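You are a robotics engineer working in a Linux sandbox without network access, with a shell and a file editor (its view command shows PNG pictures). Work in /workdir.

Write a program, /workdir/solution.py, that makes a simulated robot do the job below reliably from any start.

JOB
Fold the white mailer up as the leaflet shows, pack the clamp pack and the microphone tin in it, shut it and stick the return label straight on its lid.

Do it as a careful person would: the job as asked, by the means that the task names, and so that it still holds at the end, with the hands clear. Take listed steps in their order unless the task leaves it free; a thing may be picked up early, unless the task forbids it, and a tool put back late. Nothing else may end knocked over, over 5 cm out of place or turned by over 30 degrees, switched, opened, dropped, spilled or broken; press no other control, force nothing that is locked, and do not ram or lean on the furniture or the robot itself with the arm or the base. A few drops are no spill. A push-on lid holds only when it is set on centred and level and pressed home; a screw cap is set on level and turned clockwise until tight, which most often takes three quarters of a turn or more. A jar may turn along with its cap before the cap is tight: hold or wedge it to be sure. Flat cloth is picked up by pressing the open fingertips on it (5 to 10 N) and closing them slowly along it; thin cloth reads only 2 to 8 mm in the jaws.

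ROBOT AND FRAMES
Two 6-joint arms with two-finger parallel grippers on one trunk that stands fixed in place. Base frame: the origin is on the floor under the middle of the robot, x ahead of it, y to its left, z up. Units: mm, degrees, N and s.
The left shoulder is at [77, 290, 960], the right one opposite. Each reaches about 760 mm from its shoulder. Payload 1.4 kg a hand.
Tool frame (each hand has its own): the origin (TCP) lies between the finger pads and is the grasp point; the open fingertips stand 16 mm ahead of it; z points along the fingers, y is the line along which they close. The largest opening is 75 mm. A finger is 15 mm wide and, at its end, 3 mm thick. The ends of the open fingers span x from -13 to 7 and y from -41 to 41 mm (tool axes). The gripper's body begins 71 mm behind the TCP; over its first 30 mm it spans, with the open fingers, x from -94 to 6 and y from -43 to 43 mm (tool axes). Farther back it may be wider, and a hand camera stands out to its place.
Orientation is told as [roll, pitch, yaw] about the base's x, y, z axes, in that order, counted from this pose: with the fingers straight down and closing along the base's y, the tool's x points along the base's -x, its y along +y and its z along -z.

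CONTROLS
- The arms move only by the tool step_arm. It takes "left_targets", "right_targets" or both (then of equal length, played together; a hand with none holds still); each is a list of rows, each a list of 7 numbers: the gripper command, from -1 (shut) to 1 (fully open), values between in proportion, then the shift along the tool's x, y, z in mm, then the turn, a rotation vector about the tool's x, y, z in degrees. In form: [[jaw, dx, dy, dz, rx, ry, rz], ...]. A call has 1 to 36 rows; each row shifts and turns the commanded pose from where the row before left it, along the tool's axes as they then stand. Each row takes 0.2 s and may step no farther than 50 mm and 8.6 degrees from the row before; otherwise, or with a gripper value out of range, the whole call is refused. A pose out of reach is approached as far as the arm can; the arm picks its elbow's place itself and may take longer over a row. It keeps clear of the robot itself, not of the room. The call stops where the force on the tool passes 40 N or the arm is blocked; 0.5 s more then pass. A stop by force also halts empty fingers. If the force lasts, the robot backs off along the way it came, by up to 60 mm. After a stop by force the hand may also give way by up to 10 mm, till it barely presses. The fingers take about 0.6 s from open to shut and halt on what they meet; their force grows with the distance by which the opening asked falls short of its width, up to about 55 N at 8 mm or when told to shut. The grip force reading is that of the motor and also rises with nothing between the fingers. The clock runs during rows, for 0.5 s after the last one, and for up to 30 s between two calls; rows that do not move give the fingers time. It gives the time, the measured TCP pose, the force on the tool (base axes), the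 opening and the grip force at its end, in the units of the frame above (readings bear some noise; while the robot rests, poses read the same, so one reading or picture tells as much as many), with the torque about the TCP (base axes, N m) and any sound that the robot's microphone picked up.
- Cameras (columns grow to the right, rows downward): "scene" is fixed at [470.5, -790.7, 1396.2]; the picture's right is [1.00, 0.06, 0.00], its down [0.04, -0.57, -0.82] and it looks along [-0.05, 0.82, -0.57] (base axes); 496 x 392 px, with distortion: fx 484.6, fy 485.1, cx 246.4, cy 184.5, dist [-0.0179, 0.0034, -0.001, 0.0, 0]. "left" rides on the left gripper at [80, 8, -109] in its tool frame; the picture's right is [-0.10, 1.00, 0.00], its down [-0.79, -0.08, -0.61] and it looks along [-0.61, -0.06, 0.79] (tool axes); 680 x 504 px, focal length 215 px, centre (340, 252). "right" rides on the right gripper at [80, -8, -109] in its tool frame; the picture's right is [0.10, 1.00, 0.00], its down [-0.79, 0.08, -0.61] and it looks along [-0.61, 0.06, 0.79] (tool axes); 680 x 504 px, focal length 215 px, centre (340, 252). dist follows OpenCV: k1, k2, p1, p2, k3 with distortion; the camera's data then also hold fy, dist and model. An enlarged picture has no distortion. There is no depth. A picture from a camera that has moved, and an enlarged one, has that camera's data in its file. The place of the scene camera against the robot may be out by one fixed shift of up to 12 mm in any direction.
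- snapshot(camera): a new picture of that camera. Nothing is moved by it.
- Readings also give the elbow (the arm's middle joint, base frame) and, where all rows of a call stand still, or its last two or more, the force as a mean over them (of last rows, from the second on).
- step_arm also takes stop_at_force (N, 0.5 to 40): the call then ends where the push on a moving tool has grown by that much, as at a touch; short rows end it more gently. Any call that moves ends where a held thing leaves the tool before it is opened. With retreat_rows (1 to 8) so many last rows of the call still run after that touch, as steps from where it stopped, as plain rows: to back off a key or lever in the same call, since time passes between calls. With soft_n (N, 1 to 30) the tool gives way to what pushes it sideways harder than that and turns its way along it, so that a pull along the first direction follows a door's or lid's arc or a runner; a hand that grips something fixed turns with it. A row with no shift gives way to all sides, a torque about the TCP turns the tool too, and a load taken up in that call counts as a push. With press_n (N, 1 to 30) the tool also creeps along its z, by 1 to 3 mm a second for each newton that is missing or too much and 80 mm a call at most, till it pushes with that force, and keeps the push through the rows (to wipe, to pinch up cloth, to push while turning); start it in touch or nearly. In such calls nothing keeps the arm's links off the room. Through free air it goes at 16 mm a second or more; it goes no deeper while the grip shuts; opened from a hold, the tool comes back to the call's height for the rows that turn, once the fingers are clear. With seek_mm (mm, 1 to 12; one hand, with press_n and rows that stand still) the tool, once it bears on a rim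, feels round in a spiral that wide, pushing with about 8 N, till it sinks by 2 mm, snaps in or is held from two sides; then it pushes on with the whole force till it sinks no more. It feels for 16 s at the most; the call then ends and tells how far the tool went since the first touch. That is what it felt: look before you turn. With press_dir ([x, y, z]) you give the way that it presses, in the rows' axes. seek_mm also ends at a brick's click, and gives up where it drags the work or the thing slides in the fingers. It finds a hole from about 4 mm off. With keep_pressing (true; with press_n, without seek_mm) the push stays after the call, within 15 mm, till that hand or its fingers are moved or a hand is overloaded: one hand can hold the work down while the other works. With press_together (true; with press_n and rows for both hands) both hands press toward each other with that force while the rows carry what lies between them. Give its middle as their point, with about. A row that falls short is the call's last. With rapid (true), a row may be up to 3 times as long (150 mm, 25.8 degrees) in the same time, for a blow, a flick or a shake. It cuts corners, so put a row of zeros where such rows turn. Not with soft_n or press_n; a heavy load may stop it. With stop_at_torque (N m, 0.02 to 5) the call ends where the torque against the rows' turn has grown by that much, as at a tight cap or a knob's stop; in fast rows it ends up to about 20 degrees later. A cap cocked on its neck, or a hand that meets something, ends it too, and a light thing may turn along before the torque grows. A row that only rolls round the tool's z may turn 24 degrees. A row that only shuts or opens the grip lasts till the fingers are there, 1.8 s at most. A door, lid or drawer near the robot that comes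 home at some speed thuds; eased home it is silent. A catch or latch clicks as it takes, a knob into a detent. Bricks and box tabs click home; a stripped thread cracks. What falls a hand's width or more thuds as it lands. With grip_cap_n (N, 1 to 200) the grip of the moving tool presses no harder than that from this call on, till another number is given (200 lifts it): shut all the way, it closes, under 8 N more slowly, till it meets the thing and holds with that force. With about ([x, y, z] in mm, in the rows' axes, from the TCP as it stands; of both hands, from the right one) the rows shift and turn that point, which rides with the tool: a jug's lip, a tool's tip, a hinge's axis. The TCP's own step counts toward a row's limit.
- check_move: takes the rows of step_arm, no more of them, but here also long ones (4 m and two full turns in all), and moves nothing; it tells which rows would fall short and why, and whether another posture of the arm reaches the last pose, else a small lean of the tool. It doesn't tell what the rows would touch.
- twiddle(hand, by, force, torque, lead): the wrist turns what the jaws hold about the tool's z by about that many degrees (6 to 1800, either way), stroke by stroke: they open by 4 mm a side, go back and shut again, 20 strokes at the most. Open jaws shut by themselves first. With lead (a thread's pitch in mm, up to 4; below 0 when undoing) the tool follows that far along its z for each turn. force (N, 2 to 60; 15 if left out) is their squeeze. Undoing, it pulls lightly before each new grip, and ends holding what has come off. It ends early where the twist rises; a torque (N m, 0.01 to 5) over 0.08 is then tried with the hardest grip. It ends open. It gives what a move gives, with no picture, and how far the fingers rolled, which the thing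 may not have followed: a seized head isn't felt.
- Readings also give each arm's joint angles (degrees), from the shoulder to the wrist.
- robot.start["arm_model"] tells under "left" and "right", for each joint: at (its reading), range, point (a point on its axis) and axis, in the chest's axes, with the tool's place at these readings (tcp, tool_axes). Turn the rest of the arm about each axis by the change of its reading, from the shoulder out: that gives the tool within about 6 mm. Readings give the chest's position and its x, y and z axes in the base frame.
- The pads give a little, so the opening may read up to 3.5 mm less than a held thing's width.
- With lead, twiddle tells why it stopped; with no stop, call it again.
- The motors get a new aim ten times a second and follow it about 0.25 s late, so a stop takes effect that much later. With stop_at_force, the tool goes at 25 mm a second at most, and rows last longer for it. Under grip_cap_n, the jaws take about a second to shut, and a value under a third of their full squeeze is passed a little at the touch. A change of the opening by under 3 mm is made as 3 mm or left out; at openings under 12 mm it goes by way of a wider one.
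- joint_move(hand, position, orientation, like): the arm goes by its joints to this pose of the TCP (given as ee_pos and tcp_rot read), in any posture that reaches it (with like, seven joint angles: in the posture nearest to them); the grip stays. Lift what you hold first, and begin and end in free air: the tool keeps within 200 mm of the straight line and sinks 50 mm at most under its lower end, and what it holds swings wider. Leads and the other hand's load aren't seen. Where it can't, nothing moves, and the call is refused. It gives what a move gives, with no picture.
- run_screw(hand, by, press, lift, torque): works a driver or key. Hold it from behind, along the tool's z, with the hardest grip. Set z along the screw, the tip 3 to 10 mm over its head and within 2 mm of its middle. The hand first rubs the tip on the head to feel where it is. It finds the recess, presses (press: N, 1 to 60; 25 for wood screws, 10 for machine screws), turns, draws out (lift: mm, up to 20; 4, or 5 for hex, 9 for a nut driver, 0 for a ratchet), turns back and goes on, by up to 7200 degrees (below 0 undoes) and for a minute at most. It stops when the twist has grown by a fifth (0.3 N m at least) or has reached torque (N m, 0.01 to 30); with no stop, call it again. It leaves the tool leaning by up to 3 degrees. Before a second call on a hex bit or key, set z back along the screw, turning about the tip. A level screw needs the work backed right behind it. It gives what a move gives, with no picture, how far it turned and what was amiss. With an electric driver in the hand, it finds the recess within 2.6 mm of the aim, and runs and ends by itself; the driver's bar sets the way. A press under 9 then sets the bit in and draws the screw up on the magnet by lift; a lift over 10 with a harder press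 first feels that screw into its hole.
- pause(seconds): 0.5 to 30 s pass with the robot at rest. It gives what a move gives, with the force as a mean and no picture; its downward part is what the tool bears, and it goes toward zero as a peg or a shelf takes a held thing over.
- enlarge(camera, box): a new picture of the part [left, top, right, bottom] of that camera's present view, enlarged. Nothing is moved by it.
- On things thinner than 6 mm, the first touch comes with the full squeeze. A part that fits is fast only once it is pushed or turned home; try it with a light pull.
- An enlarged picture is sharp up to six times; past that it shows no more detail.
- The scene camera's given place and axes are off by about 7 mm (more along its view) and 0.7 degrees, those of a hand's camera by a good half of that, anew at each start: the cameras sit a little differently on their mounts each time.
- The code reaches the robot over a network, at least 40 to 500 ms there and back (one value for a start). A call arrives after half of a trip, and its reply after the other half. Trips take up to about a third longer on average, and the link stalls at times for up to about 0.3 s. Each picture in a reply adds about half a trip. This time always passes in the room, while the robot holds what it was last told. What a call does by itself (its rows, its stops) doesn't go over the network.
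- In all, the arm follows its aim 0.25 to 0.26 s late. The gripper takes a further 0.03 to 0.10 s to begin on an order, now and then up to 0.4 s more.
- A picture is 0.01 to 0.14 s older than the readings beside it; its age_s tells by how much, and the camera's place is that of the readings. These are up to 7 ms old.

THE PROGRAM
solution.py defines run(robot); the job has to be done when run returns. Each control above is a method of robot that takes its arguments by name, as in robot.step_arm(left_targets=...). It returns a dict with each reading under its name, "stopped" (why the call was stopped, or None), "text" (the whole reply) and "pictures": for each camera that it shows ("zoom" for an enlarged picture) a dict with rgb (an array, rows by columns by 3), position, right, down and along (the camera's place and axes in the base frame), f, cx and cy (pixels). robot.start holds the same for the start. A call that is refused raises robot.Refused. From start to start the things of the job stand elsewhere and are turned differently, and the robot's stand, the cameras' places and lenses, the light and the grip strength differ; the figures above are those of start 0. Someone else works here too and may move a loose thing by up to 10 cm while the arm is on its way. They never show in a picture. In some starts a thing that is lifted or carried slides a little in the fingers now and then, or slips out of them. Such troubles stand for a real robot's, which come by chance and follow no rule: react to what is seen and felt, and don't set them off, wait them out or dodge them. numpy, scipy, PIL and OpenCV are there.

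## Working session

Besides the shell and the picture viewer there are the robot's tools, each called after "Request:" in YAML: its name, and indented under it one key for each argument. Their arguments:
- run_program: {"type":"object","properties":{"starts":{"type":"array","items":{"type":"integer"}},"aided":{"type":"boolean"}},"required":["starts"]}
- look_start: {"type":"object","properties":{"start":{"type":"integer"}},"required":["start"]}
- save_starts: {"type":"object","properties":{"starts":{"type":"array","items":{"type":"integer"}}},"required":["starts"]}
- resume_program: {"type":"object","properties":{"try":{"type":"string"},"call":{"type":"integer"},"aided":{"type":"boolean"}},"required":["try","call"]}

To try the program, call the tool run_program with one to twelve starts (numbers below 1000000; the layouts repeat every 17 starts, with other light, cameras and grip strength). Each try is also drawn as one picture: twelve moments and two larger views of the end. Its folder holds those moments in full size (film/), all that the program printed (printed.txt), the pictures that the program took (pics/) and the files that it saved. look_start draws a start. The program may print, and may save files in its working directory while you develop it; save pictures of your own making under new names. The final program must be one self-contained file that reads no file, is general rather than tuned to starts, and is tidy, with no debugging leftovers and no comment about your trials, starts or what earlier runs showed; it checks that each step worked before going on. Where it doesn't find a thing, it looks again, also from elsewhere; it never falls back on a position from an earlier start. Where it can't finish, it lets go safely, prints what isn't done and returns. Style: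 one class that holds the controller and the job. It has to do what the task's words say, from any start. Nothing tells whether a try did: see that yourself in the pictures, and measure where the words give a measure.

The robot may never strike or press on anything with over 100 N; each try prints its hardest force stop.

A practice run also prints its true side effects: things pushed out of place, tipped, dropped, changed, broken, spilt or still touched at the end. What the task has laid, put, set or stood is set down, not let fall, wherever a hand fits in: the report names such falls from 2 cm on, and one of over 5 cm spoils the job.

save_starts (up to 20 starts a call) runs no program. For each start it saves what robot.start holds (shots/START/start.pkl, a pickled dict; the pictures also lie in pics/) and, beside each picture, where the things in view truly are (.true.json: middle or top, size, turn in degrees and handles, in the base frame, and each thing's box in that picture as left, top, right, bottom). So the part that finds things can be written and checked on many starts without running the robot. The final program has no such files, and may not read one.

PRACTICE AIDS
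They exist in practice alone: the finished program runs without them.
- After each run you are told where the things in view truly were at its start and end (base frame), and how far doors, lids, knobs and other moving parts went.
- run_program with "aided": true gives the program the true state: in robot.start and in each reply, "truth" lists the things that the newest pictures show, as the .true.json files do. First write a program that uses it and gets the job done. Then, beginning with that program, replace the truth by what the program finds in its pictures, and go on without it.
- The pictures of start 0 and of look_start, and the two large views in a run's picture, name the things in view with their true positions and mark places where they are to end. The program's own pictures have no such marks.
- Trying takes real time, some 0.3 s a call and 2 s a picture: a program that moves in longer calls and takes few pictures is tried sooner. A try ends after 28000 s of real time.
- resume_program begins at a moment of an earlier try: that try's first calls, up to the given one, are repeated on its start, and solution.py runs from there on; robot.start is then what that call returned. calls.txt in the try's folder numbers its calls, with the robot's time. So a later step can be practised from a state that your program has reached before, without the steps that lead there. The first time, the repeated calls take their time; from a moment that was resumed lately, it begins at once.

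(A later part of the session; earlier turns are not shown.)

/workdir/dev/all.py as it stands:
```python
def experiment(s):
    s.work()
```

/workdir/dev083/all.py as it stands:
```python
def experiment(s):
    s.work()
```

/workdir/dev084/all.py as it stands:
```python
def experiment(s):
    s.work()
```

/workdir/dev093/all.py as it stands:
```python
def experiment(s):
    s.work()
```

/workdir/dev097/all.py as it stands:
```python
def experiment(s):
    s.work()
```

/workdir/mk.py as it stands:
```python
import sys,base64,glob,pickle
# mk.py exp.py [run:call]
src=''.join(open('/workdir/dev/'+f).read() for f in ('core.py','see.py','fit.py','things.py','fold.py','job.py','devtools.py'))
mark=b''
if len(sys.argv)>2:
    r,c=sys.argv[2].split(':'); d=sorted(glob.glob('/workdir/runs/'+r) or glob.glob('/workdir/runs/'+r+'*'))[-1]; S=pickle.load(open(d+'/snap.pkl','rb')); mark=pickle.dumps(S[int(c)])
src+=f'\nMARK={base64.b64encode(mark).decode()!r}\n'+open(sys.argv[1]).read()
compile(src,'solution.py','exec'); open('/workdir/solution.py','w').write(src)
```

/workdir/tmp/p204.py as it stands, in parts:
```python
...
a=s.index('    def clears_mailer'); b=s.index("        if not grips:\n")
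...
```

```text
truly, parts that move: white mailer left inner wall turns from 90 (shut) to 0 (open) degrees: -0 at the start, -0 to 109.8 on the way, 97.6 at the end; white mailer left wall top turns from 90 (shut) to 0 (open) degrees: -0 at the start, -0 to 99.1 on the way, 81.6 at the end; white mailer right outer wall turns from 90 (shut) to 0 (open) degrees: -0 at the start, -0 to 90.5 on the way, 89.5 at the end; white mailer left outer wall turns from 90 (shut) to 0 (open) degrees: -0 at the start, -0 to 90.5 on the way, 89.6 at the end; white mailer right wall top turns from 90 (shut) to 0 (open) degrees: -0 at the start, -0 to 99 on the way, 83.3 at the end; white mailer right front ear turns from 90 (shut) to 0 (open) degrees: -0 at the start, -78.9 to 172 on the way, 89.4 at the end; white mailer right inner wall turns from 90 (shut) to 0 (open) degrees: -0 at the start, -0 to 98.9 on the way, 96 at the end; white mailer left back ear turns from 90 (shut) to 0 (open) degrees: 0 at the start, 0 to 172 on the way, 89.5 at the end
A step went wrong and is taken up again: stopped in row 10 (right hand): the force on the tool passed its limit at 40 N (the readings are from after the stop); the commanded pose is now the measured one
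A step went wrong and is taken up again: the flap does not go into the mailer
A step went wrong and is taken up again: the flap does not go into the mailer
A step went wrong and is taken up again: the flap does not go into the mailer

start 233: the program ran to its end; ended at 1029 s after 663 calls; force stops 0; side effects: none; picture: runs/115_start233/film.png
truly, at the start (base frame, mm): white mailer middle [379.0, 10.0, 741.0], turned -55.0 degrees; clamp pack middle [442.0, 332.0, 752.0], turned 57.0 degrees; white mailer inside top [382.0, 12.0, 743.0], turned -55.0 degrees; microphone tin middle [366.0, 389.0, 752.0], turned 53.0 degrees; return label middle [355.0, -312.0, 815.0], turned -96.0 degrees; label feeder middle [396.0, -316.0, 777.0], turned -96.0 degrees; white mailer left inner wall middle [278.0, 153.0, 741.0], turned to -0.0 degrees (shut 90.0, open 0.0); white mailer left wall top middle [296.0, 128.0, 741.0], turned to -0.0 degrees (shut 90.0, open 0.0); white mailer left outer wall middle [314.0, 101.0, 741.0], turned to -0.0 degrees (shut 90.0, open 0.0); white mailer left back ear middle [384.0, 139.0, 741.0], turned to 0.0 degrees (shut 90.0, open 0.0); white mailer left front ear middle [256.0, 48.0, 741.0], turned to -0.0 degrees (shut 90.0, open 0.0); white mailer left lid wing middle [455.0, 177.0, 741.0], turned to 0.0 degrees (shut 90.0, open 0.0); white mailer back wall middle [444.0, 56.0, 741.0], turned to -0.0 degrees (shut 90.0, open 0.0); white mailer front wall middle [314.0, -36.0, 741.0], turned to 0.0 degrees (shut 90.0, open 0.0); white mailer lid middle [508.0, 101.0, 741.0], turned to -0.0 degrees (shut 90.0, open 0.0); loan tray middle [404.0, 361.0, 744.0], turned 53.0 degrees
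truly, at the end (base frame, mm): white mailer middle [396.0, 35.0, 741.0], turned -91.0 degrees; clamp pack middle [391.0, 3.0, 751.0], turned -1.0 degrees; white mailer inside top [400.0, 35.0, 743.0], turned -91.0 degrees; microphone tin middle [396.0, 61.0, 751.0], turned 34.0 degrees; return label middle [393.0, 36.0, 798.0], turned -92.0 degrees; label feeder middle [396.0, -316.0, 777.0], turned -96.0 degrees; loan tray middle [404.0, 360.0, 744.0], turned 53.0 degrees; white mailer left wall top middle [398.0, 115.0, 799.0], turned to 80.9 degrees (shut 90.0, open 0.0); white mailer left front ear middle [369.0, 116.0, 769.0], turned to 89.4 degrees (shut 90.0, open 0.0); white mailer left outer wall middle [398.0, 118.0, 770.0], turned to 89.6 degrees (shut 90.0, open 0.0); white mailer left inner wall middle [398.0, 111.0, 772.0], turned to 98.2 degrees (shut 90.0, open 0.0); white mailer left lid wing middle [399.0, 106.0, 776.0], turned to 91.0 degrees (shut 90.0, open 0.0); white mailer front wall middle [344.0, 36.0, 770.0], turned to 89.3 degrees (shut 90.0, open 0.0); white mailer tuck flap middle [347.0, 36.0, 769.0], turned to 88.0 degrees (shut 90.0, open 0.0); white mailer lid middle [396.0, 35.0, 796.0], turned to 91.5 degrees (shut 90.0, open 0.0); white mailer right wall top middle [394.0, -45.0, 799.0], turned to 80.9 degrees (shut 90.0, open 0.0)
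truly, parts that move: white mailer left inner wall turns from 90 (shut) to 0 (open) degrees: -0 at the start, -0 to 104.4 on the way, 98.2 at the end; white mailer left wall top turns from 90 (shut) to 0 (open) degrees: -0 at the start, -0 to 98.9 on the way, 80.9 at the end; white mailer left outer wall turns from 90 (shut) to 0 (open) degrees: -0 at the start, -0 to 90.5 on the way, 89.6 at the end; white mailer left back ear turns from 90 (shut) to 0 (open) degrees: 0 at the start, 0 to 172 on the way, 89.5 at the end; white mailer left front ear turns from 90 (shut) to 0 (open) degrees: -0 at the start, -78.9 to 172 on the way, 89.4 at the end; white mailer left lid wing turns from 90 (shut) to 0 (open) degrees: 0 at the start, -0.6 to 172 on the way, 91 at the end; white mailer back wall turns from 90 (shut) to 0 (open) degrees: -0 at the start, -0.1 to 91.4 on the way, 91.2 at the end; white mailer front wall turns from 90 (shut) to 0 (open) degrees: 0 at the start, 0 to 161.7 on the way, 89.3 at the end

start 234: the program ran to its end; ended at 1343 s after 658 calls; force stops 0; side effects: none; picture: runs/115_start234/film.png
truly, at the start (base frame, mm): white mailer middle [373.0, -50.0, 741.0], turned -129.0 degrees; clamp pack middle [485.0, 287.0, 752.0], turned 93.0 degrees; white mailer inside top [377.0, -53.0, 743.0], turned -129.0 degrees; microphone tin middle [389.0, 289.0, 752.0], turned 89.0 degrees; return label middle [417.0, -395.0, 815.0], turned -69.0 degrees; white mailer right outer wall middle [303.0, -137.0, 741.0], turned to -0.0 degrees (shut 90.0, open 0.0); white mailer right wall top middle [282.0, -162.0, 741.0], turned to -0.0 degrees (shut 90.0, open 0.0); white mailer right front ear middle [248.0, -80.0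, 741.0], turned to -0.0 degrees (shut 90.0, open 0.0); white mailer right back ear middle [370.0, -179.0, 741.0], turned to 0.0 degrees (shut 90.0, open 0.0); white mailer right inner wall middle [263.0, -186.0, 741.0], turned to -0.0 degrees (shut 90.0, open 0.0); white mailer front wall middle [312.0, 0.0, 741.0], turned to 0.0 degrees (shut 90.0, open 0.0); white mailer back wall middle [436.0, -101.0, 741.0], turned to -0.0 degrees (shut 90.0, open 0.0); white mailer right lid wing middle [438.0, -222.0, 741.0], turned to 0.0 degrees (shut 90.0, open 0.0); white mailer lid middle [496.0, -150.0, 741.0], turned to -0.0 degrees (shut 90.0, open 0.0); white mailer left front ear middle [377.0, 79.0, 741.0], turned to -0.0 degrees (shut 90.0, open 0.0); white mailer left outer wall middle [444.0, 37.0, 741.0], turned to -0.0 degrees (shut 90.0, open 0.0)
truly, at the end (base frame, mm): white mailer middle [406.0, 52.0, 741.0], turned -82.0 degrees; clamp pack middle [404.0, 21.0, 751.0], turned -174.0 degrees; white mailer inside top [410.0, 53.0, 743.0], turned -82.0 degrees; microphone tin middle [405.0, 78.0, 751.0], turned 98.0 degrees; return label middle [404.0, 53.0, 798.0], turned -82.0 degrees; label feeder middle [455.0, -380.0, 777.0], turned -69.0 degrees; white mailer left wall top middle [395.0, 132.0, 799.0], turned to 81.1 degrees (shut 90.0, open 0.0); loan tray middle [437.0, 288.0, 744.0], turned 89.0 degrees; white mailer left front ear middle [366.0, 128.0, 769.0], turned to 89.5 degrees (shut 90.0, open 0.0); white mailer left outer wall middle [394.0, 135.0, 770.0], turned to 89.6 degrees (shut 90.0, open 0.0); white mailer left inner wall middle [395.0, 128.0, 772.0], turned to 98.1 degrees (shut 90.0, open 0.0); white mailer left lid wing middle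 [397.0, 123.0, 776.0], turned to 92.8 degrees (shut 90.0, open 0.0); white mailer lid middle [406.0, 52.0, 796.0], turned to 91.5 degrees (shut 90.0, open 0.0); white mailer front wall middle [354.0, 45.0, 770.0], turned to 89.3 degrees (shut 90.0, open 0.0); white mailer tuck flap middle [357.0, 46.0, 769.0], turned to 88.0 degrees (shut 90.0, open 0.0); white mailer right wall top middle [417.0, -27.0, 799.0], turned to 80.9 degrees (shut 90.0, open 0.0)
truly, parts that move: white mailer right outer wall turns from 90 (shut) to 0 (open) degrees: -0 at the start, -0 to 90.5 on the way, 89.6 at the end; white mailer right wall top turns from 90 (shut) to 0 (open) degrees: -0 at the start, -0 to 99.3 on the way, 80.9 at the end; white mailer right front ear turns from 90 (shut) to 0 (open) degrees: -0 at the start, -78.3 to 172 on the way, 89.5 at the end; white mailer right back ear turns from 90 (shut) to 0 (open) degrees: 0 at the start, 0 to 171 on the way, 89.5 at the end; white mailer right inner wall turns from 90 (shut) to 0 (open) degrees: -0 at the start, -0 to 110.5 on the way, 98.3 at the end; white mailer front wall turns from 90 (shut) to 0 (open) degrees: 0 at the start, 0 to 161 on the way, 89.3 at the end; white mailer back wall turns from 90 (shut) to 0 (open) degrees: -0 at the start, -0.1 to 91.3 on the way, 91.2 at the end; white mailer right lid wing turns from 90 (shut) to 0 (open) degrees: 0 at the start, 0 to 172 on the way, 93 at the end
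A step went wrong and is taken up again: the clamp pack has been moved

start 235: the program ran to its end; ended at 1195 s after 668 calls; force stops 0; side effects: none; picture: runs/115_start235/film.png
truly, at the start (base frame, mm): white mailer middle [469.0, 3.0, 741.0], turned -107.0 degrees; clamp pack middle [422.0, 292.0, 752.0], turned -25.0 degrees; white mailer inside top [472.0, 2.0, 743.0], turned -107.0 degrees; microphone tin middle [469.0, 376.0, 752.0], turned -29.0 degrees; return label middle [557.0, -340.0, 815.0], turned -105.0 degrees; white mailer right front ear middle [364.0, -72.0, 741.0], turned to -0.0 degrees (shut 90.0, open 0.0); white mailer front wall middle [392.0, 26.0, 741.0], turned to 0.0 degrees (shut 90.0, open 0.0); white mailer right outer wall middle [436.0, -104.0, 741.0], turned to -0.0 degrees (shut 90.0, open 0.0); white mailer right wall top middle [427.0, -134.0, 741.0], turned to -0.0 degrees (shut 90.0, open 0.0); white mailer right inner wall middle [418.0, -164.0, 741.0], turned to -0.0 degrees (shut 90.0, open 0.0); white mailer left front ear middle [423.0, 124.0, 741.0], turned to -0.0 degrees (shut 90.0, open 0.0); white mailer right back ear middle [514.0, -117.0, 741.0], turned to 0.0 degrees (shut 90.0, open 0.0); white mailer back wall middle [545.0, -20.0, 741.0], turned to -0.0 degrees (shut 90.0, open 0.0); white mailer left outer wall middle [501.0, 111.0, 741.0], turned to -0.0 degrees (shut 90.0, open 0.0); white mailer left wall top middle [510.0, 141.0, 741.0], turned to -0.0 degrees (shut 90.0, open 0.0); white mailer left inner wall middle [519.0, 171.0, 741.0], turned to -0.0 degrees (shut 90.0, open 0.0)
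truly, at the end (base frame, mm): white mailer middle [396.0, 71.0, 741.0], turned -81.0 degrees; clamp pack middle [398.0, 38.0, 751.0], turned 9.0 degrees; microphone tin middle [385.0, 100.0, 751.0], turned -29.0 degrees; return label middle [399.0, 75.0, 798.0], turned -81.0 degrees; white mailer left wall top middle [384.0, 151.0, 799.0], turned to 81.0 degrees (shut 90.0, open 0.0); white mailer left front ear middle [355.0, 146.0, 769.0], turned to 89.4 degrees (shut 90.0, open 0.0); white mailer left outer wall middle [384.0, 154.0, 770.0], turned to 89.6 degrees (shut 90.0, open 0.0); loan tray middle [445.0, 334.0, 744.0], turned -29.0 degrees; white mailer left inner wall middle [385.0, 147.0, 772.0], turned to 98.1 degrees (shut 90.0, open 0.0); white mailer left lid wing middle [387.0, 142.0, 776.0], turned to 91.5 degrees (shut 90.0, open 0.0); white mailer lid middle [397.0, 71.0, 796.0], turned to 91.5 degrees (shut 90.0, open 0.0); white mailer front wall middle [345.0, 64.0, 770.0], turned to 89.3 degrees (shut 90.0, open 0.0); white mailer tuck flap middle [348.0, 64.0, 769.0], turned to 88.1 degrees (shut 90.0, open 0.0); white mailer right wall top middle [408.0, -8.0, 799.0], turned to 82.8 degrees (shut 90.0, open 0.0); white mailer right front ear middle [379.0, -12.0, 769.0], turned to 89.4 degrees (shut 90.0, open 0.0); label feeder middle [597.0, -351.0, 777.0], turned -105.0 degrees
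truly, parts that move: white mailer right front ear turns from 90 (shut) to 0 (open) degrees: -0 at the start, -75.3 to 172 on the way, 89.4 at the end; white mailer front wall turns from 90 (shut) to 0 (open) degrees: 0 at the start, 0 to 160.1 on the way, 89.3 at the end; white mailer right outer wall turns from 90 (shut) to 0 (open) degrees: -0 at the start, -0 to 90.5 on the way, 89.5 at the end; white mailer right wall top turns from 90 (shut) to 0 (open) degrees: -0 at the start, -0 to 99.2 on the way, 82.8 at the end; white mailer right inner wall turns from 90 (shut) to 0 (open) degrees: -0 at the start, -0 to 100.2 on the way, 96.4 at the end; white mailer left front ear turns from 90 (shut) to 0 (open) degrees: -0 at the start, -75.3 to 172 on the way, 89.4 at the end; white mailer right back ear turns from 90 (shut) to 0 (open) degrees: 0 at the start, 0 to 172 on the way, 89.5 at the end; white mailer back wall turns from 90 (shut) to 0 (open) degrees: -0 at the start, -0.1 to 91.4 on the way, 91.2 at the end
A step went wrong and is taken up again: the mailer does not look as it should

start 236: the program ran to its end; ended at 1016 s after 658 calls; force stops 0; side effects: none; picture: runs/115_start236/film.png
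truly, at the start (base frame, mm): white mailer middle [321.0, -58.0, 741.0], turned -88.0 degrees; clamp pack middle [425.0, 285.0, 752.0], turned -141.0 degrees; white mailer inside top [325.0, -58.0, 743.0], turned -88.0 degrees; microphone tin middle [480.0, 207.0, 752.0], turned -145.0 degrees; return label middle [360.0, -398.0, 815.0], turned -75.0 degrees; white mailer left wall top middle [315.0, 85.0, 741.0], turned to -0.0 degrees (shut 90.0, open 0.0); white mailer left inner wall middle [313.0, 116.0, 741.0], turned to -0.0 degrees (shut 90.0, open 0.0); white mailer left outer wall middle [316.0, 53.0, 741.0], turned to -0.0 degrees (shut 90.0, open 0.0); white mailer left back ear middle [395.0, 47.0, 741.0], turned to 0.0 degrees (shut 90.0, open 0.0); white mailer left front ear middle [238.0, 41.0, 741.0], turned to -0.0 degrees (shut 90.0, open 0.0); white mailer right outer wall middle [325.0, -170.0, 741.0], turned to -0.0 degrees (shut 90.0, open 0.0); white mailer right front ear middle [247.0, -164.0, 741.0], turned to -0.0 degrees (shut 90.0, open 0.0); white mailer right wall top middle [327.0, -202.0, 741.0], turned to -0.0 degrees (shut 90.0, open 0.0); white mailer right inner wall middle [328.0, -233.0, 741.0], turned to -0.0 degrees (shut 90.0, open 0.0); white mailer left lid wing middle [476.0, 41.0, 741.0], turned to 0.0 degrees (shut 90.0, open 0.0); white mailer back wall middle [401.0, -55.0, 741.0], turned to -0.0 degrees (shut 90.0, open 0.0)
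truly, at the end (base frame, mm): white mailer middle [384.0, 42.0, 741.0], turned -90.0 degrees; clamp pack middle [381.0, 12.0, 751.0], turned -179.0 degrees; white mailer inside top [388.0, 42.0, 743.0], turned -90.0 degrees; microphone tin middle [381.0, 70.0, 751.0], turned -132.0 degrees; return label middle [384.0, 38.0, 798.0], turned -90.0 degrees; label feeder middle [399.0, -388.0, 777.0], turned -75.0 degrees; white mailer left wall top middle [383.0, 122.0, 799.0], turned to 81.2 degrees (shut 90.0, open 0.0); white mailer left front ear middle [354.0, 122.0, 769.0], turned to 89.4 degrees (shut 90.0, open 0.0); white mailer left outer wall middle [383.0, 125.0, 770.0], turned to 89.6 degrees (shut 90.0, open 0.0); white mailer left inner wall middle [383.0, 118.0, 772.0], turned to 98.0 degrees (shut 90.0, open 0.0); white mailer left lid wing middle [384.0, 113.0, 776.0], turned to 91.1 degrees (shut 90.0, open 0.0); loan tray middle [453.0, 246.0, 744.0], turned -145.0 degrees; white mailer lid middle [384.0, 42.0, 796.0], turned to 91.5 degrees (shut 90.0, open 0.0); white mailer front wall middle [332.0, 42.0, 770.0], turned to 89.3 degrees (shut 90.0, open 0.0); white mailer tuck flap middle [335.0, 42.0, 769.0], turned to 88.1 degrees (shut 90.0, open 0.0); white mailer right wall top middle [384.0, -38.0, 799.0], turned to 81.1 degrees (shut 90.0, open 0.0)
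truly, parts that move: white mailer left wall top turns from 90 (shut) to 0 (open) degrees: -0 at the start, -0 to 99.1 on the way, 81.2 at the end; white mailer left inner wall turns from 90 (shut) to 0 (open) degrees: -0 at the start, -0 to 108.5 on the way, 98 at the end; white mailer left outer wall turns from 90 (shut) to 0 (open) degrees: -0 at the start, -0 to 90.5 on the way, 89.6 at the end; white mailer left back ear turns from 90 (shut) to 0 (open) degrees: 0 at the start, 0 to 172 on the way, 89.5 at the end; white mailer left front ear turns from 90 (shut) to 0 (open) degrees: -0 at the start, -78.9 to 172 on the way, 89.4 at the end; white mailer right outer wall turns from 90 (shut) to 0 (open) degrees: -0 at the start, -0 to 90.5 on the way, 89.6 at the end; white mailer right front ear turns from 90 (shut) to 0 (open) degrees: -0 at the start, -78.9 to 172 on the way, 89.4 at the end; white mailer right wall top turns from 90 (shut) to 0 (open) degrees: -0 at the start, -0 to 99.3 on the way, 81.1 at the end

start 237: the program ran to its end; ended at 1130 s after 810 calls; force stops 0; side effects: none; picture: runs/115_start237/film.png
truly, at the start (base frame, mm): white mailer middle [272.0, 2.0, 741.0], turned -67.0 degrees; clamp pack middle [346.0, 419.0, 752.0], turned 162.0 degrees; white mailer inside top [276.0, 4.0, 743.0], turned -67.0 degrees; microphone tin middle [310.0, 330.0, 752.0], turned 158.0 degrees; return label middle [298.0, -301.0, 815.0], turned -88.0 degrees; white mailer left lid wing middle [381.0, 150.0, 741.0], turned to 0.0 degrees (shut 90.0, open 0.0); white mailer left back ear middle [304.0, 127.0, 741.0], turned to 0.0 degrees (shut 90.0, open 0.0); white mailer front wall middle [199.0, -29.0, 741.0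], turned to 0.0 degrees (shut 90.0, open 0.0); loan tray middle [328.0, 375.0, 744.0], turned 158.0 degrees; white mailer right outer wall middle [317.0, -101.0, 741.0], turned to -0.0 degrees (shut 90.0, open 0.0); white mailer right front ear middle [241.0, -123.0, 741.0], turned to -0.0 degrees (shut 90.0, open 0.0); white mailer back wall middle [346.0, 34.0, 741.0], turned to -0.0 degrees (shut 90.0, open 0.0); white mailer right wall top middle [329.0, -130.0, 741.0], turned to -0.0 degrees (shut 90.0, open 0.0); white mailer right back ear middle [385.0, -61.0, 741.0], turned to 0.0 degrees (shut 90.0, open 0.0); white mailer lid middle [418.0, 65.0, 741.0], turned to -0.0 degrees (shut 90.0, open 0.0); white mailer left inner wall middle [203.0, 163.0, 741.0], turned to -0.0 degrees (shut 90.0, open 0.0)
truly, at the end (base frame, mm): white mailer middle [406.0, 44.0, 741.0], turned -88.0 degrees; clamp pack middle [400.0, 13.0, 751.0], turned -178.0 degrees; white mailer inside top [410.0, 44.0, 743.0], turned -88.0 degrees; microphone tin middle [398.0, 70.0, 751.0], turned -163.0 degrees; return label middle [408.0, 42.0, 798.0], turned -88.0 degrees; label feeder middle [338.0, -300.0, 777.0], turned -88.0 degrees; loan tray middle [328.0, 375.0, 744.0], turned 158.0 degrees; white mailer left wall top middle [403.0, 124.0, 799.0], turned to 81.1 degrees (shut 90.0, open 0.0); white mailer left front ear middle [373.0, 123.0, 769.0], turned to 89.4 degrees (shut 90.0, open 0.0); white mailer left outer wall middle [403.0, 127.0, 770.0], turned to 89.6 degrees (shut 90.0, open 0.0); white mailer left inner wall middle [403.0, 120.0, 772.0], turned to 98.1 degrees (shut 90.0, open 0.0); white mailer left lid wing middle [404.0, 115.0, 776.0], turned to 91.3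 degrees (shut 90.0, open 0.0); white mailer lid middle [406.0, 44.0, 796.0], turned to 91.5 degrees (shut 90.0, open 0.0); white mailer front wall middle [354.0, 42.0, 770.0], turned to 89.3 degrees (shut 90.0, open 0.0); white mailer tuck flap middle [357.0, 42.0, 769.0], turned to 88.0 degrees (shut 90.0, open 0.0); white mailer right wall top middle [409.0, -36.0, 799.0], turned to 81.4 degrees (shut 90.0, open 0.0)
truly, parts that move: white mailer left lid wing turns from 90 (shut) to 0 (open) degrees: 0 at the start, 0 to 172 on the way, 91.3 at the end; white mailer left back ear turns from 90 (shut) to 0 (open) degrees: 0 at the start, 0 to 172 on the way, 89.5 at the end; white mailer front wall turns from 90 (shut) to 0 (open) degrees: 0 at the start, 0 to 161.7 on the way, 89.3 at the end; white mailer right outer wall turns from 90 (shut) to 0 (open) degrees: -0 at the start, -0 to 90.4 on the way, 89.6 at the end; white mailer right front ear turns from 90 (shut) to 0 (open) degrees: -0 at the start, -78.9 to 172 on the way, 89.4 at the end; white mailer back wall turns from 90 (shut) to 0 (open) degrees: -0 at the start, -0.1 to 91.4 on the way, 91.2 at the end; white mailer right wall top turns from 90 (shut) to 0 (open) degrees: -0 at the start, -0 to 99.3 on the way, 81.4 at the end; white mailer right back ear turns from 90 (shut) to 0 (open) degrees: 0 at the start, 0 to 172 on the way, 89.5 at the end
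A step went wrong and is taken up again: the fingers missed the card

start 239: the program ran to its end; ended at 1081 s after 641 calls; force stops 0; side effects: none; picture: runs/115_start239/film.png
truly, at the start (base frame, mm): white mailer middle [376.0, 15.0, 741.0], turned -129.0 degrees; clamp pack middle [419.0, 340.0, 752.0], turned 113.0 degrees; white mailer inside top [379.0, 13.0, 743.0], turned -129.0 degrees; microphone tin middle [328.0, 309.0, 752.0], turned 109.0 degrees; return label middle [355.0, -299.0, 815.0], turned -92.0 degrees; white mailer right outer wall middle [305.0, -72.0, 741.0], turned to -0.0 degrees (shut 90.0, open 0.0); white mailer right front ear middle [250.0, -15.0, 741.0], turned to -0.0 degrees (shut 90.0, open 0.0); white mailer right wall top middle [285.0, -97.0, 741.0], turned to -0.0 degrees (shut 90.0, open 0.0); white mailer right inner wall middle [266.0, -121.0, 741.0], turned to -0.0 degrees (shut 90.0, open 0.0); white mailer left front ear middle [379.0, 144.0, 741.0], turned to -0.0 degrees (shut 90.0, open 0.0); white mailer right back ear middle [372.0, -114.0, 741.0], turned to 0.0 degrees (shut 90.0, open 0.0); white mailer front wall middle [314.0, 65.0, 741.0], turned to 0.0 degrees (shut 90.0, open 0.0); loan tray middle [373.0, 324.0, 744.0], turned 109.0 degrees; white mailer left outer wall middle [446.0, 102.0, 741.0], turned to -0.0 degrees (shut 90.0, open 0.0); white mailer left wall top middle [466.0, 127.0, 741.0], turned to -0.0 degrees (shut 90.0, open 0.0); white mailer back wall middle [438.0, -35.0, 741.0], turned to -0.0 degrees (shut 90.0, open 0.0)
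truly, at the end (base frame, mm): white mailer middle [384.0, 59.0, 741.0], turned -82.0 degrees; clamp pack middle [382.0, 28.0, 751.0], turned -173.0 degrees; white mailer inside top [388.0, 60.0, 743.0], turned -82.0 degrees; microphone tin middle [376.0, 87.0, 751.0], turned 115.0 degrees; return label middle [386.0, 60.0, 798.0], turned -82.0 degrees; label feeder middle [395.0, -301.0, 777.0], turned -92.0 degrees; loan tray middle [373.0, 324.0, 744.0], turned 109.0 degrees; white mailer left wall top middle [372.0, 138.0, 799.0], turned to 81.1 degrees (shut 90.0, open 0.0); white mailer left front ear middle [343.0, 134.0, 769.0], turned to 89.4 degrees (shut 90.0, open 0.0); white mailer left outer wall middle [372.0, 142.0, 770.0], turned to 89.6 degrees (shut 90.0, open 0.0); white mailer left inner wall middle [373.0, 135.0, 772.0], turned to 98.1 degrees (shut 90.0, open 0.0); white mailer left lid wing middle [375.0, 130.0, 776.0], turned to 91.4 degrees (shut 90.0, open 0.0); white mailer lid middle [385.0, 59.0, 796.0], turned to 91.5 degrees (shut 90.0, open 0.0); white mailer front wall middle [333.0, 51.0, 770.0], turned to 89.3 degrees (shut 90.0, open 0.0); white mailer right wall top middle [396.0, -20.0, 799.0], turned to 82.4 degrees (shut 90.0, open 0.0); white mailer tuck flap middle [336.0, 52.0, 769.0], turned to 88.1 degrees (shut 90.0, open 0.0)
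truly, parts that move: white mailer right outer wall turns from 90 (shut) to 0 (open) degrees: -0 at the start, -0 to 90.6 on the way, 89.6 at the end; white mailer right front ear turns from 90 (shut) to 0 (open) degrees: -0 at the start, -77.6 to 172 on the way, 89.4 at the end; white mailer right wall top turns from 90 (shut) to 0 (open) degrees: -0 at the start, -0 to 99.1 on the way, 82.4 at the end; white mailer right inner wall turns from 90 (shut) to 0 (open) degrees: -0 at the start, -0 to 104.3 on the way, 96.8 at the end; white mailer left front ear turns from 90 (shut) to 0 (open) degrees: -0 at the start, -77.6 to 172 on the way, 89.4 at the end; white mailer right back ear turns from 90 (shut) to 0 (open) degrees: 0 at the start, 0 to 171.1 on the way, 89.5 at the end; white mailer front wall turns from 90 (shut) to 0 (open) degrees: 0 at the start, 0 to 160.8 on the way, 89.3 at the end; white mailer left outer wall turns from 90 (shut) to 0 (open) degrees: -0 at the start, -0.1 to 90.5 on the way, 89.6 at the end

start 244: the program ran to its end; ended at 1125 s after 668 calls; force stops 0; side effects: none; picture: runs/115_start244/film.png
truly, at the start (base frame, mm): white mailer middle [460.0, -26.0, 741.0], turned -54.0 degrees; clamp pack middle [410.0, 256.0, 752.0], turned 87.0 degrees; white mailer inside top [463.0, -24.0, 743.0], turned -54.0 degrees; microphone tin middle [315.0, 268.0, 752.0], turned 83.0 degrees; return label middle [437.0, -373.0, 815.0], turned -83.0 degrees; white mailer front wall middle [395.0, -73.0, 741.0], turned to 0.0 degrees (shut 90.0, open 0.0); white mailer left front ear middle [336.0, 11.0, 741.0], turned to -0.0 degrees (shut 90.0, open 0.0); white mailer right front ear middle [456.0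, -155.0, 741.0], turned to -0.0 degrees (shut 90.0, open 0.0); white mailer left inner wall middle [357.0, 116.0, 741.0], turned to -0.0 degrees (shut 90.0, open 0.0); white mailer left wall top middle [375.0, 91.0, 741.0], turned to -0.0 degrees (shut 90.0, open 0.0); white mailer left outer wall middle [394.0, 65.0, 741.0], turned to -0.0 degrees (shut 90.0, open 0.0); loan tray middle [362.0, 262.0, 744.0], turned 83.0 degrees; white mailer right outer wall middle [525.0, -117.0, 741.0], turned to -0.0 degrees (shut 90.0, open 0.0); white mailer left back ear middle [463.0, 103.0, 741.0], turned to 0.0 degrees (shut 90.0, open 0.0); white mailer right wall top middle [544.0, -143.0, 741.0], turned to -0.0 degrees (shut 90.0, open 0.0); white mailer back wall middle [525.0, 21.0, 741.0], turned to -0.0 degrees (shut 90.0, open 0.0)
truly, at the end (base frame, mm): white mailer middle [413.0, 41.0, 741.0], turned -88.0 degrees; clamp pack middle [409.0, 10.0, 751.0], turned 179.0 degrees; white mailer inside top [417.0, 41.0, 743.0], turned -88.0 degrees; microphone tin middle [408.0, 69.0, 751.0], turned 135.0 degrees; return label middle [415.0, 40.0, 798.0], turned -89.0 degrees; loan tray middle [362.0, 262.0, 744.0], turned 83.0 degrees; label feeder middle [477.0, -369.0, 777.0], turned -83.0 degrees; white mailer left wall top middle [411.0, 121.0, 799.0], turned to 80.9 degrees (shut 90.0, open 0.0); white mailer left front ear middle [381.0, 120.0, 769.0], turned to 89.4 degrees (shut 90.0, open 0.0); white mailer left outer wall middle [411.0, 125.0, 770.0], turned to 89.6 degrees (shut 90.0, open 0.0); white mailer left inner wall middle [411.0, 117.0, 772.0], turned to 98.2 degrees (shut 90.0, open 0.0); white mailer left lid wing middle [412.0, 113.0, 776.0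], turned to 91.2 degrees (shut 90.0, open 0.0); white mailer front wall middle [361.0, 39.0, 770.0], turned to 89.3 degrees (shut 90.0, open 0.0); white mailer lid middle [414.0, 41.0, 796.0], turned to 91.5 degrees (shut 90.0, open 0.0); white mailer tuck flap middle [364.0, 40.0, 769.0], turned to 88.0 degrees (shut 90.0, open 0.0); white mailer right wall top middle [416.0, -39.0, 799.0], turned to 82.9 degrees (shut 90.0, open 0.0)
truly, parts that move: white mailer front wall turns from 90 (shut) to 0 (open) degrees: 0 at the start, 0 to 161.6 on the way, 89.3 at the end; white mailer left front ear turns from 90 (shut) to 0 (open) degrees: -0 at the start, -78.9 to 172 on the way, 89.4 at the end; white mailer right front ear turns from 90 (shut) to 0 (open) degrees: -0 at the start, -78.9 to 172 on the way, 89.4 at the end; white mailer left inner wall turns from 90 (shut) to 0 (open) degrees: -0 at the start, -0 to 101.7 on the way, 98.2 at the end; white mailer left wall top turns from 90 (shut) to 0 (open) degrees: -0 at the start, -0 to 98.9 on the way, 80.9 at the end; white mailer left outer wall turns from 90 (shut) to 0 (open) degrees: -0 at the start, -0.1 to 90.6 on the way, 89.6 at the end; white mailer right outer wall turns from 90 (shut) to 0 (open) degrees: -0 at the start, -0 to 90.5 on the way, 89.5 at the end; white mailer left back ear turns from 90 (shut) to 0 (open) degrees: 0 at the start, 0 to 170.3 on the way, 89.5 at the end
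A step went wrong and is taken up again: the clamp pack has been moved

start 245: the program ran to its end; ended at 1040 s after 646 calls; force stops 0; side effects: none; picture: runs/115_start245/film.png
truly, at the start (base frame, mm): white mailer middle [364.0, 58.0, 741.0], turned -119.0 degrees; clamp pack middle [411.0, 339.0, 752.0], turned -88.0 degrees; white mailer inside top [368.0, 56.0, 743.0], turned -119.0 degrees; microphone tin middle [507.0, 335.0, 752.0], turned -92.0 degrees; return label middle [430.0, -322.0, 815.0], turned -88.0 degrees; loan tray middle [459.0, 337.0, 744.0], turned -92.0 degrees; white mailer left inner wall middle [449.0, 211.0, 741.0], turned to -0.0 degrees (shut 90.0, open 0.0); white mailer left front ear middle [345.0, 186.0, 741.0], turned to -0.0 degrees (shut 90.0, open 0.0); white mailer left wall top middle [434.0, 184.0, 741.0], turned to -0.0 degrees (shut 90.0, open 0.0); white mailer left outer wall middle [419.0, 156.0, 741.0], turned to -0.0 degrees (shut 90.0, open 0.0); white mailer right inner wall middle [280.0, -94.0, 741.0], turned to -0.0 degrees (shut 90.0, open 0.0); white mailer right wall top middle [295.0, -67.0, 741.0], turned to -0.0 degrees (shut 90.0, open 0.0); white mailer right outer wall middle [310.0, -40.0, 741.0], turned to -0.0 degrees (shut 90.0, open 0.0); white mailer right front ear middle [246.0, 7.0, 741.0], turned to -0.0 degrees (shut 90.0, open 0.0); white mailer right back ear middle [383.0, -69.0, 741.0], turned to 0.0 degrees (shut 90.0, open 0.0); white mailer front wall middle [295.0, 97.0, 741.0], turned to 0.0 degrees (shut 90.0, open 0.0)
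truly, at the end (base frame, mm): white mailer middle [382.0, 49.0, 741.0], turned -88.0 degrees; clamp pack middle [378.0, 19.0, 751.0], turned 3.0 degrees; white mailer inside top [386.0, 49.0, 743.0], turned -88.0 degrees; microphone tin middle [376.0, 75.0, 751.0], turned -95.0 degrees; return label middle [382.0, 45.0, 798.0], turned -88.0 degrees; white mailer left wall top middle [379.0, 129.0, 799.0], turned to 82.8 degrees (shut 90.0, open 0.0); label feeder middle [471.0, -321.0, 777.0], turned -88.0 degrees; white mailer left front ear middle [350.0, 128.0, 769.0], turned to 89.4 degrees (shut 90.0, open 0.0); white mailer left outer wall middle [379.0, 132.0, 770.0], turned to 89.6 degrees (shut 90.0, open 0.0); white mailer left inner wall middle [380.0, 125.0, 772.0], turned to 96.4 degrees (shut 90.0, open 0.0); white mailer left lid wing middle [381.0, 120.0, 776.0], turned to 90.9 degrees (shut 90.0, open 0.0); loan tray middle [463.0, 336.0, 744.0], turned -93.0 degrees; white mailer lid middle [382.0, 49.0, 796.0], turned to 91.5 degrees (shut 90.0, open 0.0); white mailer front wall middle [330.0, 47.0, 770.0], turned to 89.3 degrees (shut 90.0, open 0.0); white mailer tuck flap middle [333.0, 47.0, 769.0], turned to 88.0 degrees (shut 90.0, open 0.0); white mailer right wall top middle [385.0, -32.0, 799.0], turned to 83.2 degrees (shut 90.0, open 0.0)
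truly, parts that move: white mailer left inner wall turns from 90 (shut) to 0 (open) degrees: -0 at the start, -0 to 104.8 on the way, 96.4 at the end; white mailer left front ear turns from 90 (shut) to 0 (open) degrees: -0 at the start, -78.9 to 172 on the way, 89.4 at the end; white mailer left wall top turns from 90 (shut) to 0 (open) degrees: -0 at the start, -0 to 99 on the way, 82.8 at the end; white mailer left outer wall turns from 90 (shut) to 0 (open) degrees: -0 at the start, -0.1 to 90.5 on the way, 89.6 at the end; white mailer right inner wall turns from 90 (shut) to 0 (open) degrees: -0 at the start, -0 to 99.6 on the way, 96 at the end; white mailer right wall top turns from 90 (shut) to 0 (open) degrees: -0 at the start, -0 to 99.4 on the way, 83.2 at the end; white mailer right outer wall turns from 90 (shut) to 0 (open) degrees: -0 at the start, -0 to 90.5 on the way, 89.5 at the end; white mailer right front ear turns from 90 (shut) to 0 (open) degrees: -0 at the start, -78.9 to 172 on the way, 89.4 at the end
```

```bash
cd /workdir; cat > tmp/t20.py <<'EOF'
import glob,cv2,numpy as np
ims=[]
for d in sorted(glob.glob('/workdir/runs/115_*')):
    f=sorted(glob.glob(d+'/pics/*.png')); im=cv2.imread(f[-1]); im=cv2.resize(im,(400,296),interpolation=cv2.INTER_AREA)
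    cv2.putText(im,d[-3:],(5,25),0,0.8,(0,255,255),2); ims.append(im)
ims.append(0*ims[0])
cv2.imwrite('/workdir/tmp/a.jpg',np.vstack([np.hstack(ims[k:k+4]) for k in range(0,12,4)]))
EOF
python3 tmp/t20.py; ls runs/115_start244/pics | grep png | sed -n 88,135p | tr '\n' ' '; sed -n 380,430p runs/115_start244/calls.txt | cut -c1-90
```

```text
374_zoom.png 387_zoom.png 389_zoom.png 394_zoom.png 396_zoom.png 401_zoom.png 407_zoom.png 413_zoom.png 426_zoom.png 428_zoom.png 434_zoom.png 436_zoom.png 439_left.png 445_zoom.png 451_zoom.png 453_zoom.png 455_left.png 459_zoom.png 472_zoom.png 474_zoom.png 476_left.png 478_left.png 485_zoom.png 500_zoom.png 502_zoom.png 506_zoom.png 512_zoom.png 525_zoom.png 527_zoom.png 539_zoom.png 541_zoom.png 545_zoom.png 547_zoom.png 551_zoom.png 552_zoom.png 567_zoom.png 569_zoom.png 579_zoom.png 581_zoom.png 596_zoom.png 598_zoom.png 602_zoom.png 604_zoom.png 606_zoom.png 608_zoom.png 617_zoom.png 629_zoom.png 632_zoom.png 380 615.1 s enlarge
381 618.5 s step_arm
382 618.7 s enlarge
383 621.7 s step_arm
384 621.8 s check_move
385 623.4 s step_arm
386 625.8 s step_arm
387 626.8 s joint_move
388 627.0 s enlarge
389 628.2 s step_arm
390 628.4 s enlarge
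391 630.3 s step_arm
392 630.5 s snapshot
393 631.4 s check_move
394 635.5 s step_arm
395 636.6 s step_arm
396 637.8 s step_arm
397 638.9 s step_arm
398 639.1 s enlarge
399 640.5 s step_arm
400 642.5 s step_arm
401 643.7 s step_arm
402 645.4 s step_arm
403 646.7 s step_arm
404 646.9 s enlarge
405 650.9 s step_arm
406 651.1 s enlarge
407 653.2 s step_arm
408 653.4 s snapshot
409 654.3 s check_move
410 658.4 s step_arm
411 659.5 s step_arm
412 659.7 s enlarge
413 662.2 s step_arm
414 663.3 s step_arm
415 666.2 s step_arm
416 667.5 s step_arm
417 671.2 s step_arm
418 674.5 s step_arm
419 675.6 s step_arm
420 679.7 s step_arm
421 680.8 s step_arm
422 683.5 s step_arm
423 685.8 s step_arm
424 686.0 s enlarge
425 687.2 s step_arm
426 687.4 s enlarge
427 689.5 s step_arm
428 689.6 s snapshot
429 692.1 s step_arm
430 692.3 s snapshot
```

View /workdir/tmp/a.jpg

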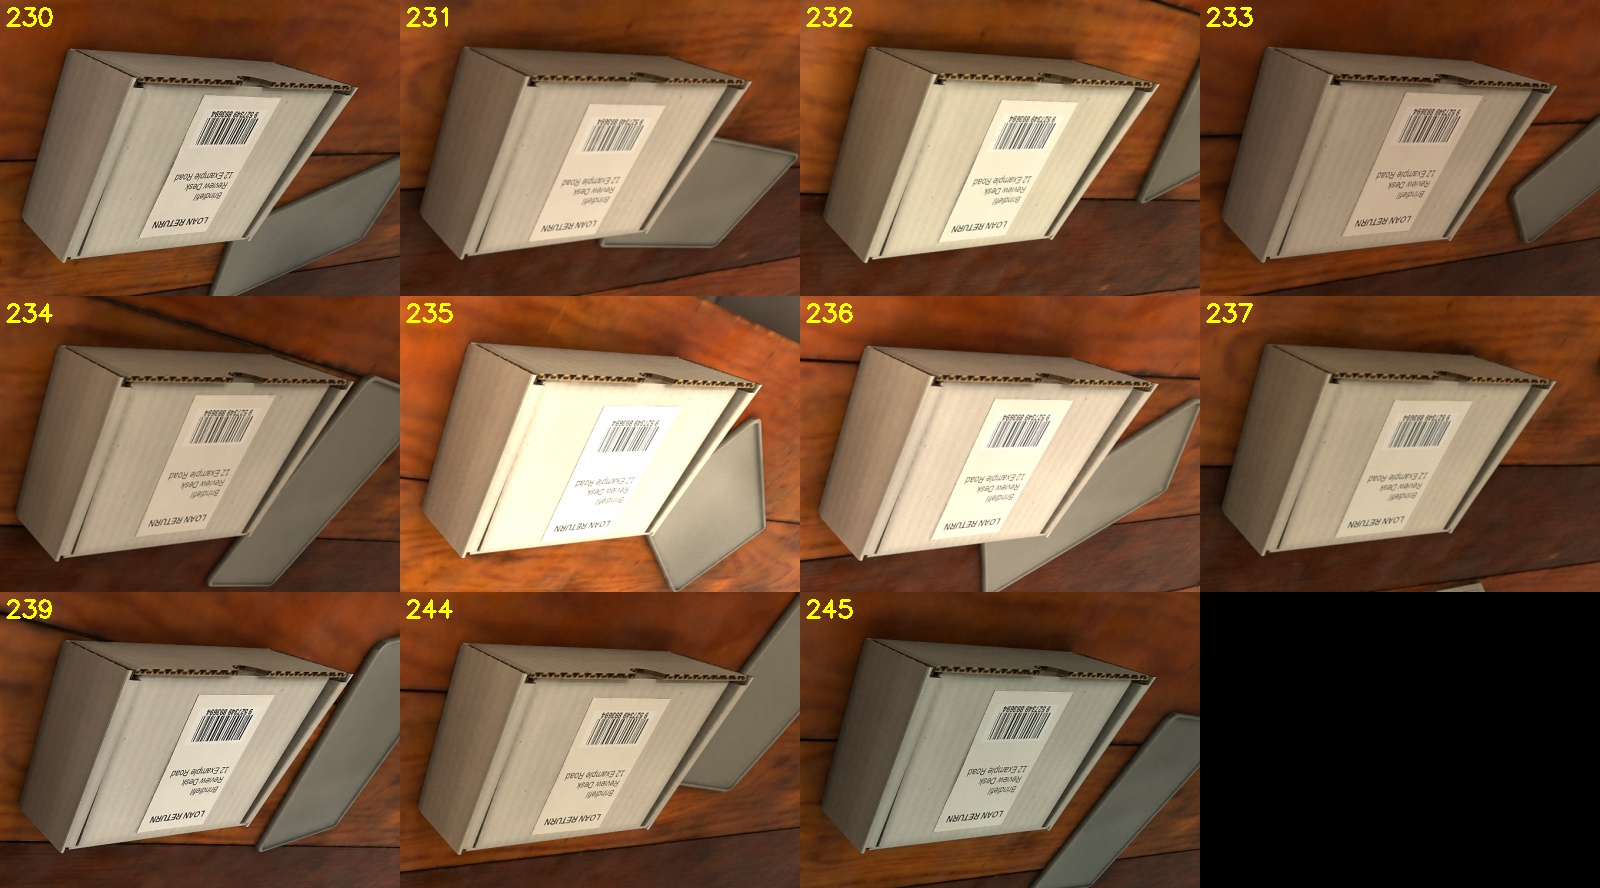

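```bash
cd /workdir && cat > tmp/t21.py <<'EOF'
import glob,cv2,numpy as np,os
rows=[]
for r in ('115_start234','115_start244','113_start222'):
    f=sorted(glob.glob('/workdir/runs/'+r+'/pics/*.png')); k=[i for i,x in enumerate(f) if x.endswith('_left.png') and i>60]
    ims=[]
    for i in (k[0],k[0]+1,k[1],k[1]+1):
        im=cv2.resize(cv2.imread(f[i]),(400,296),interpolation=cv2.INTER_AREA); cv2.putText(im,r[-3:]+' '+os.path.basename(f[i]),(5,25),0,0.7,(0,255,255),2); ims.append(im)
    rows.append(np.hstack(ims))
cv2.imwrite('/workdir/tmp/a.jpg',np.vstack(rows))
EOF
python3 tmp/t21.py
```

```text
(no output)
```

View /workdir/tmp/a.jpg

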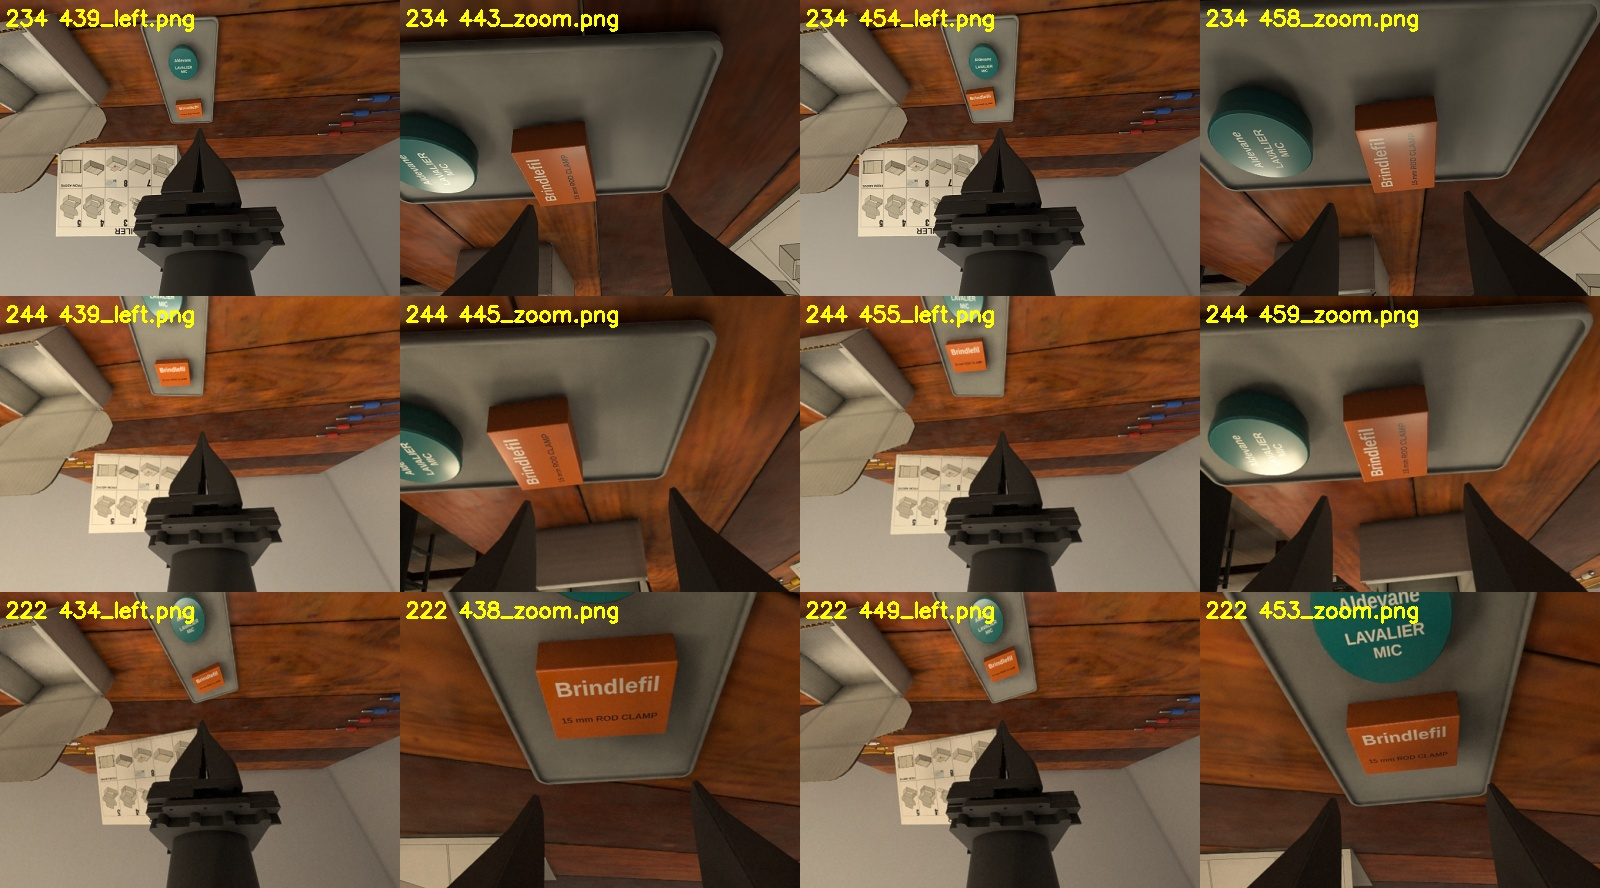

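```bash
cd /workdir; rm -rf dev115; cp -r dev dev115; python3 mk.py dev/all.py
```

```text
(no output)
```

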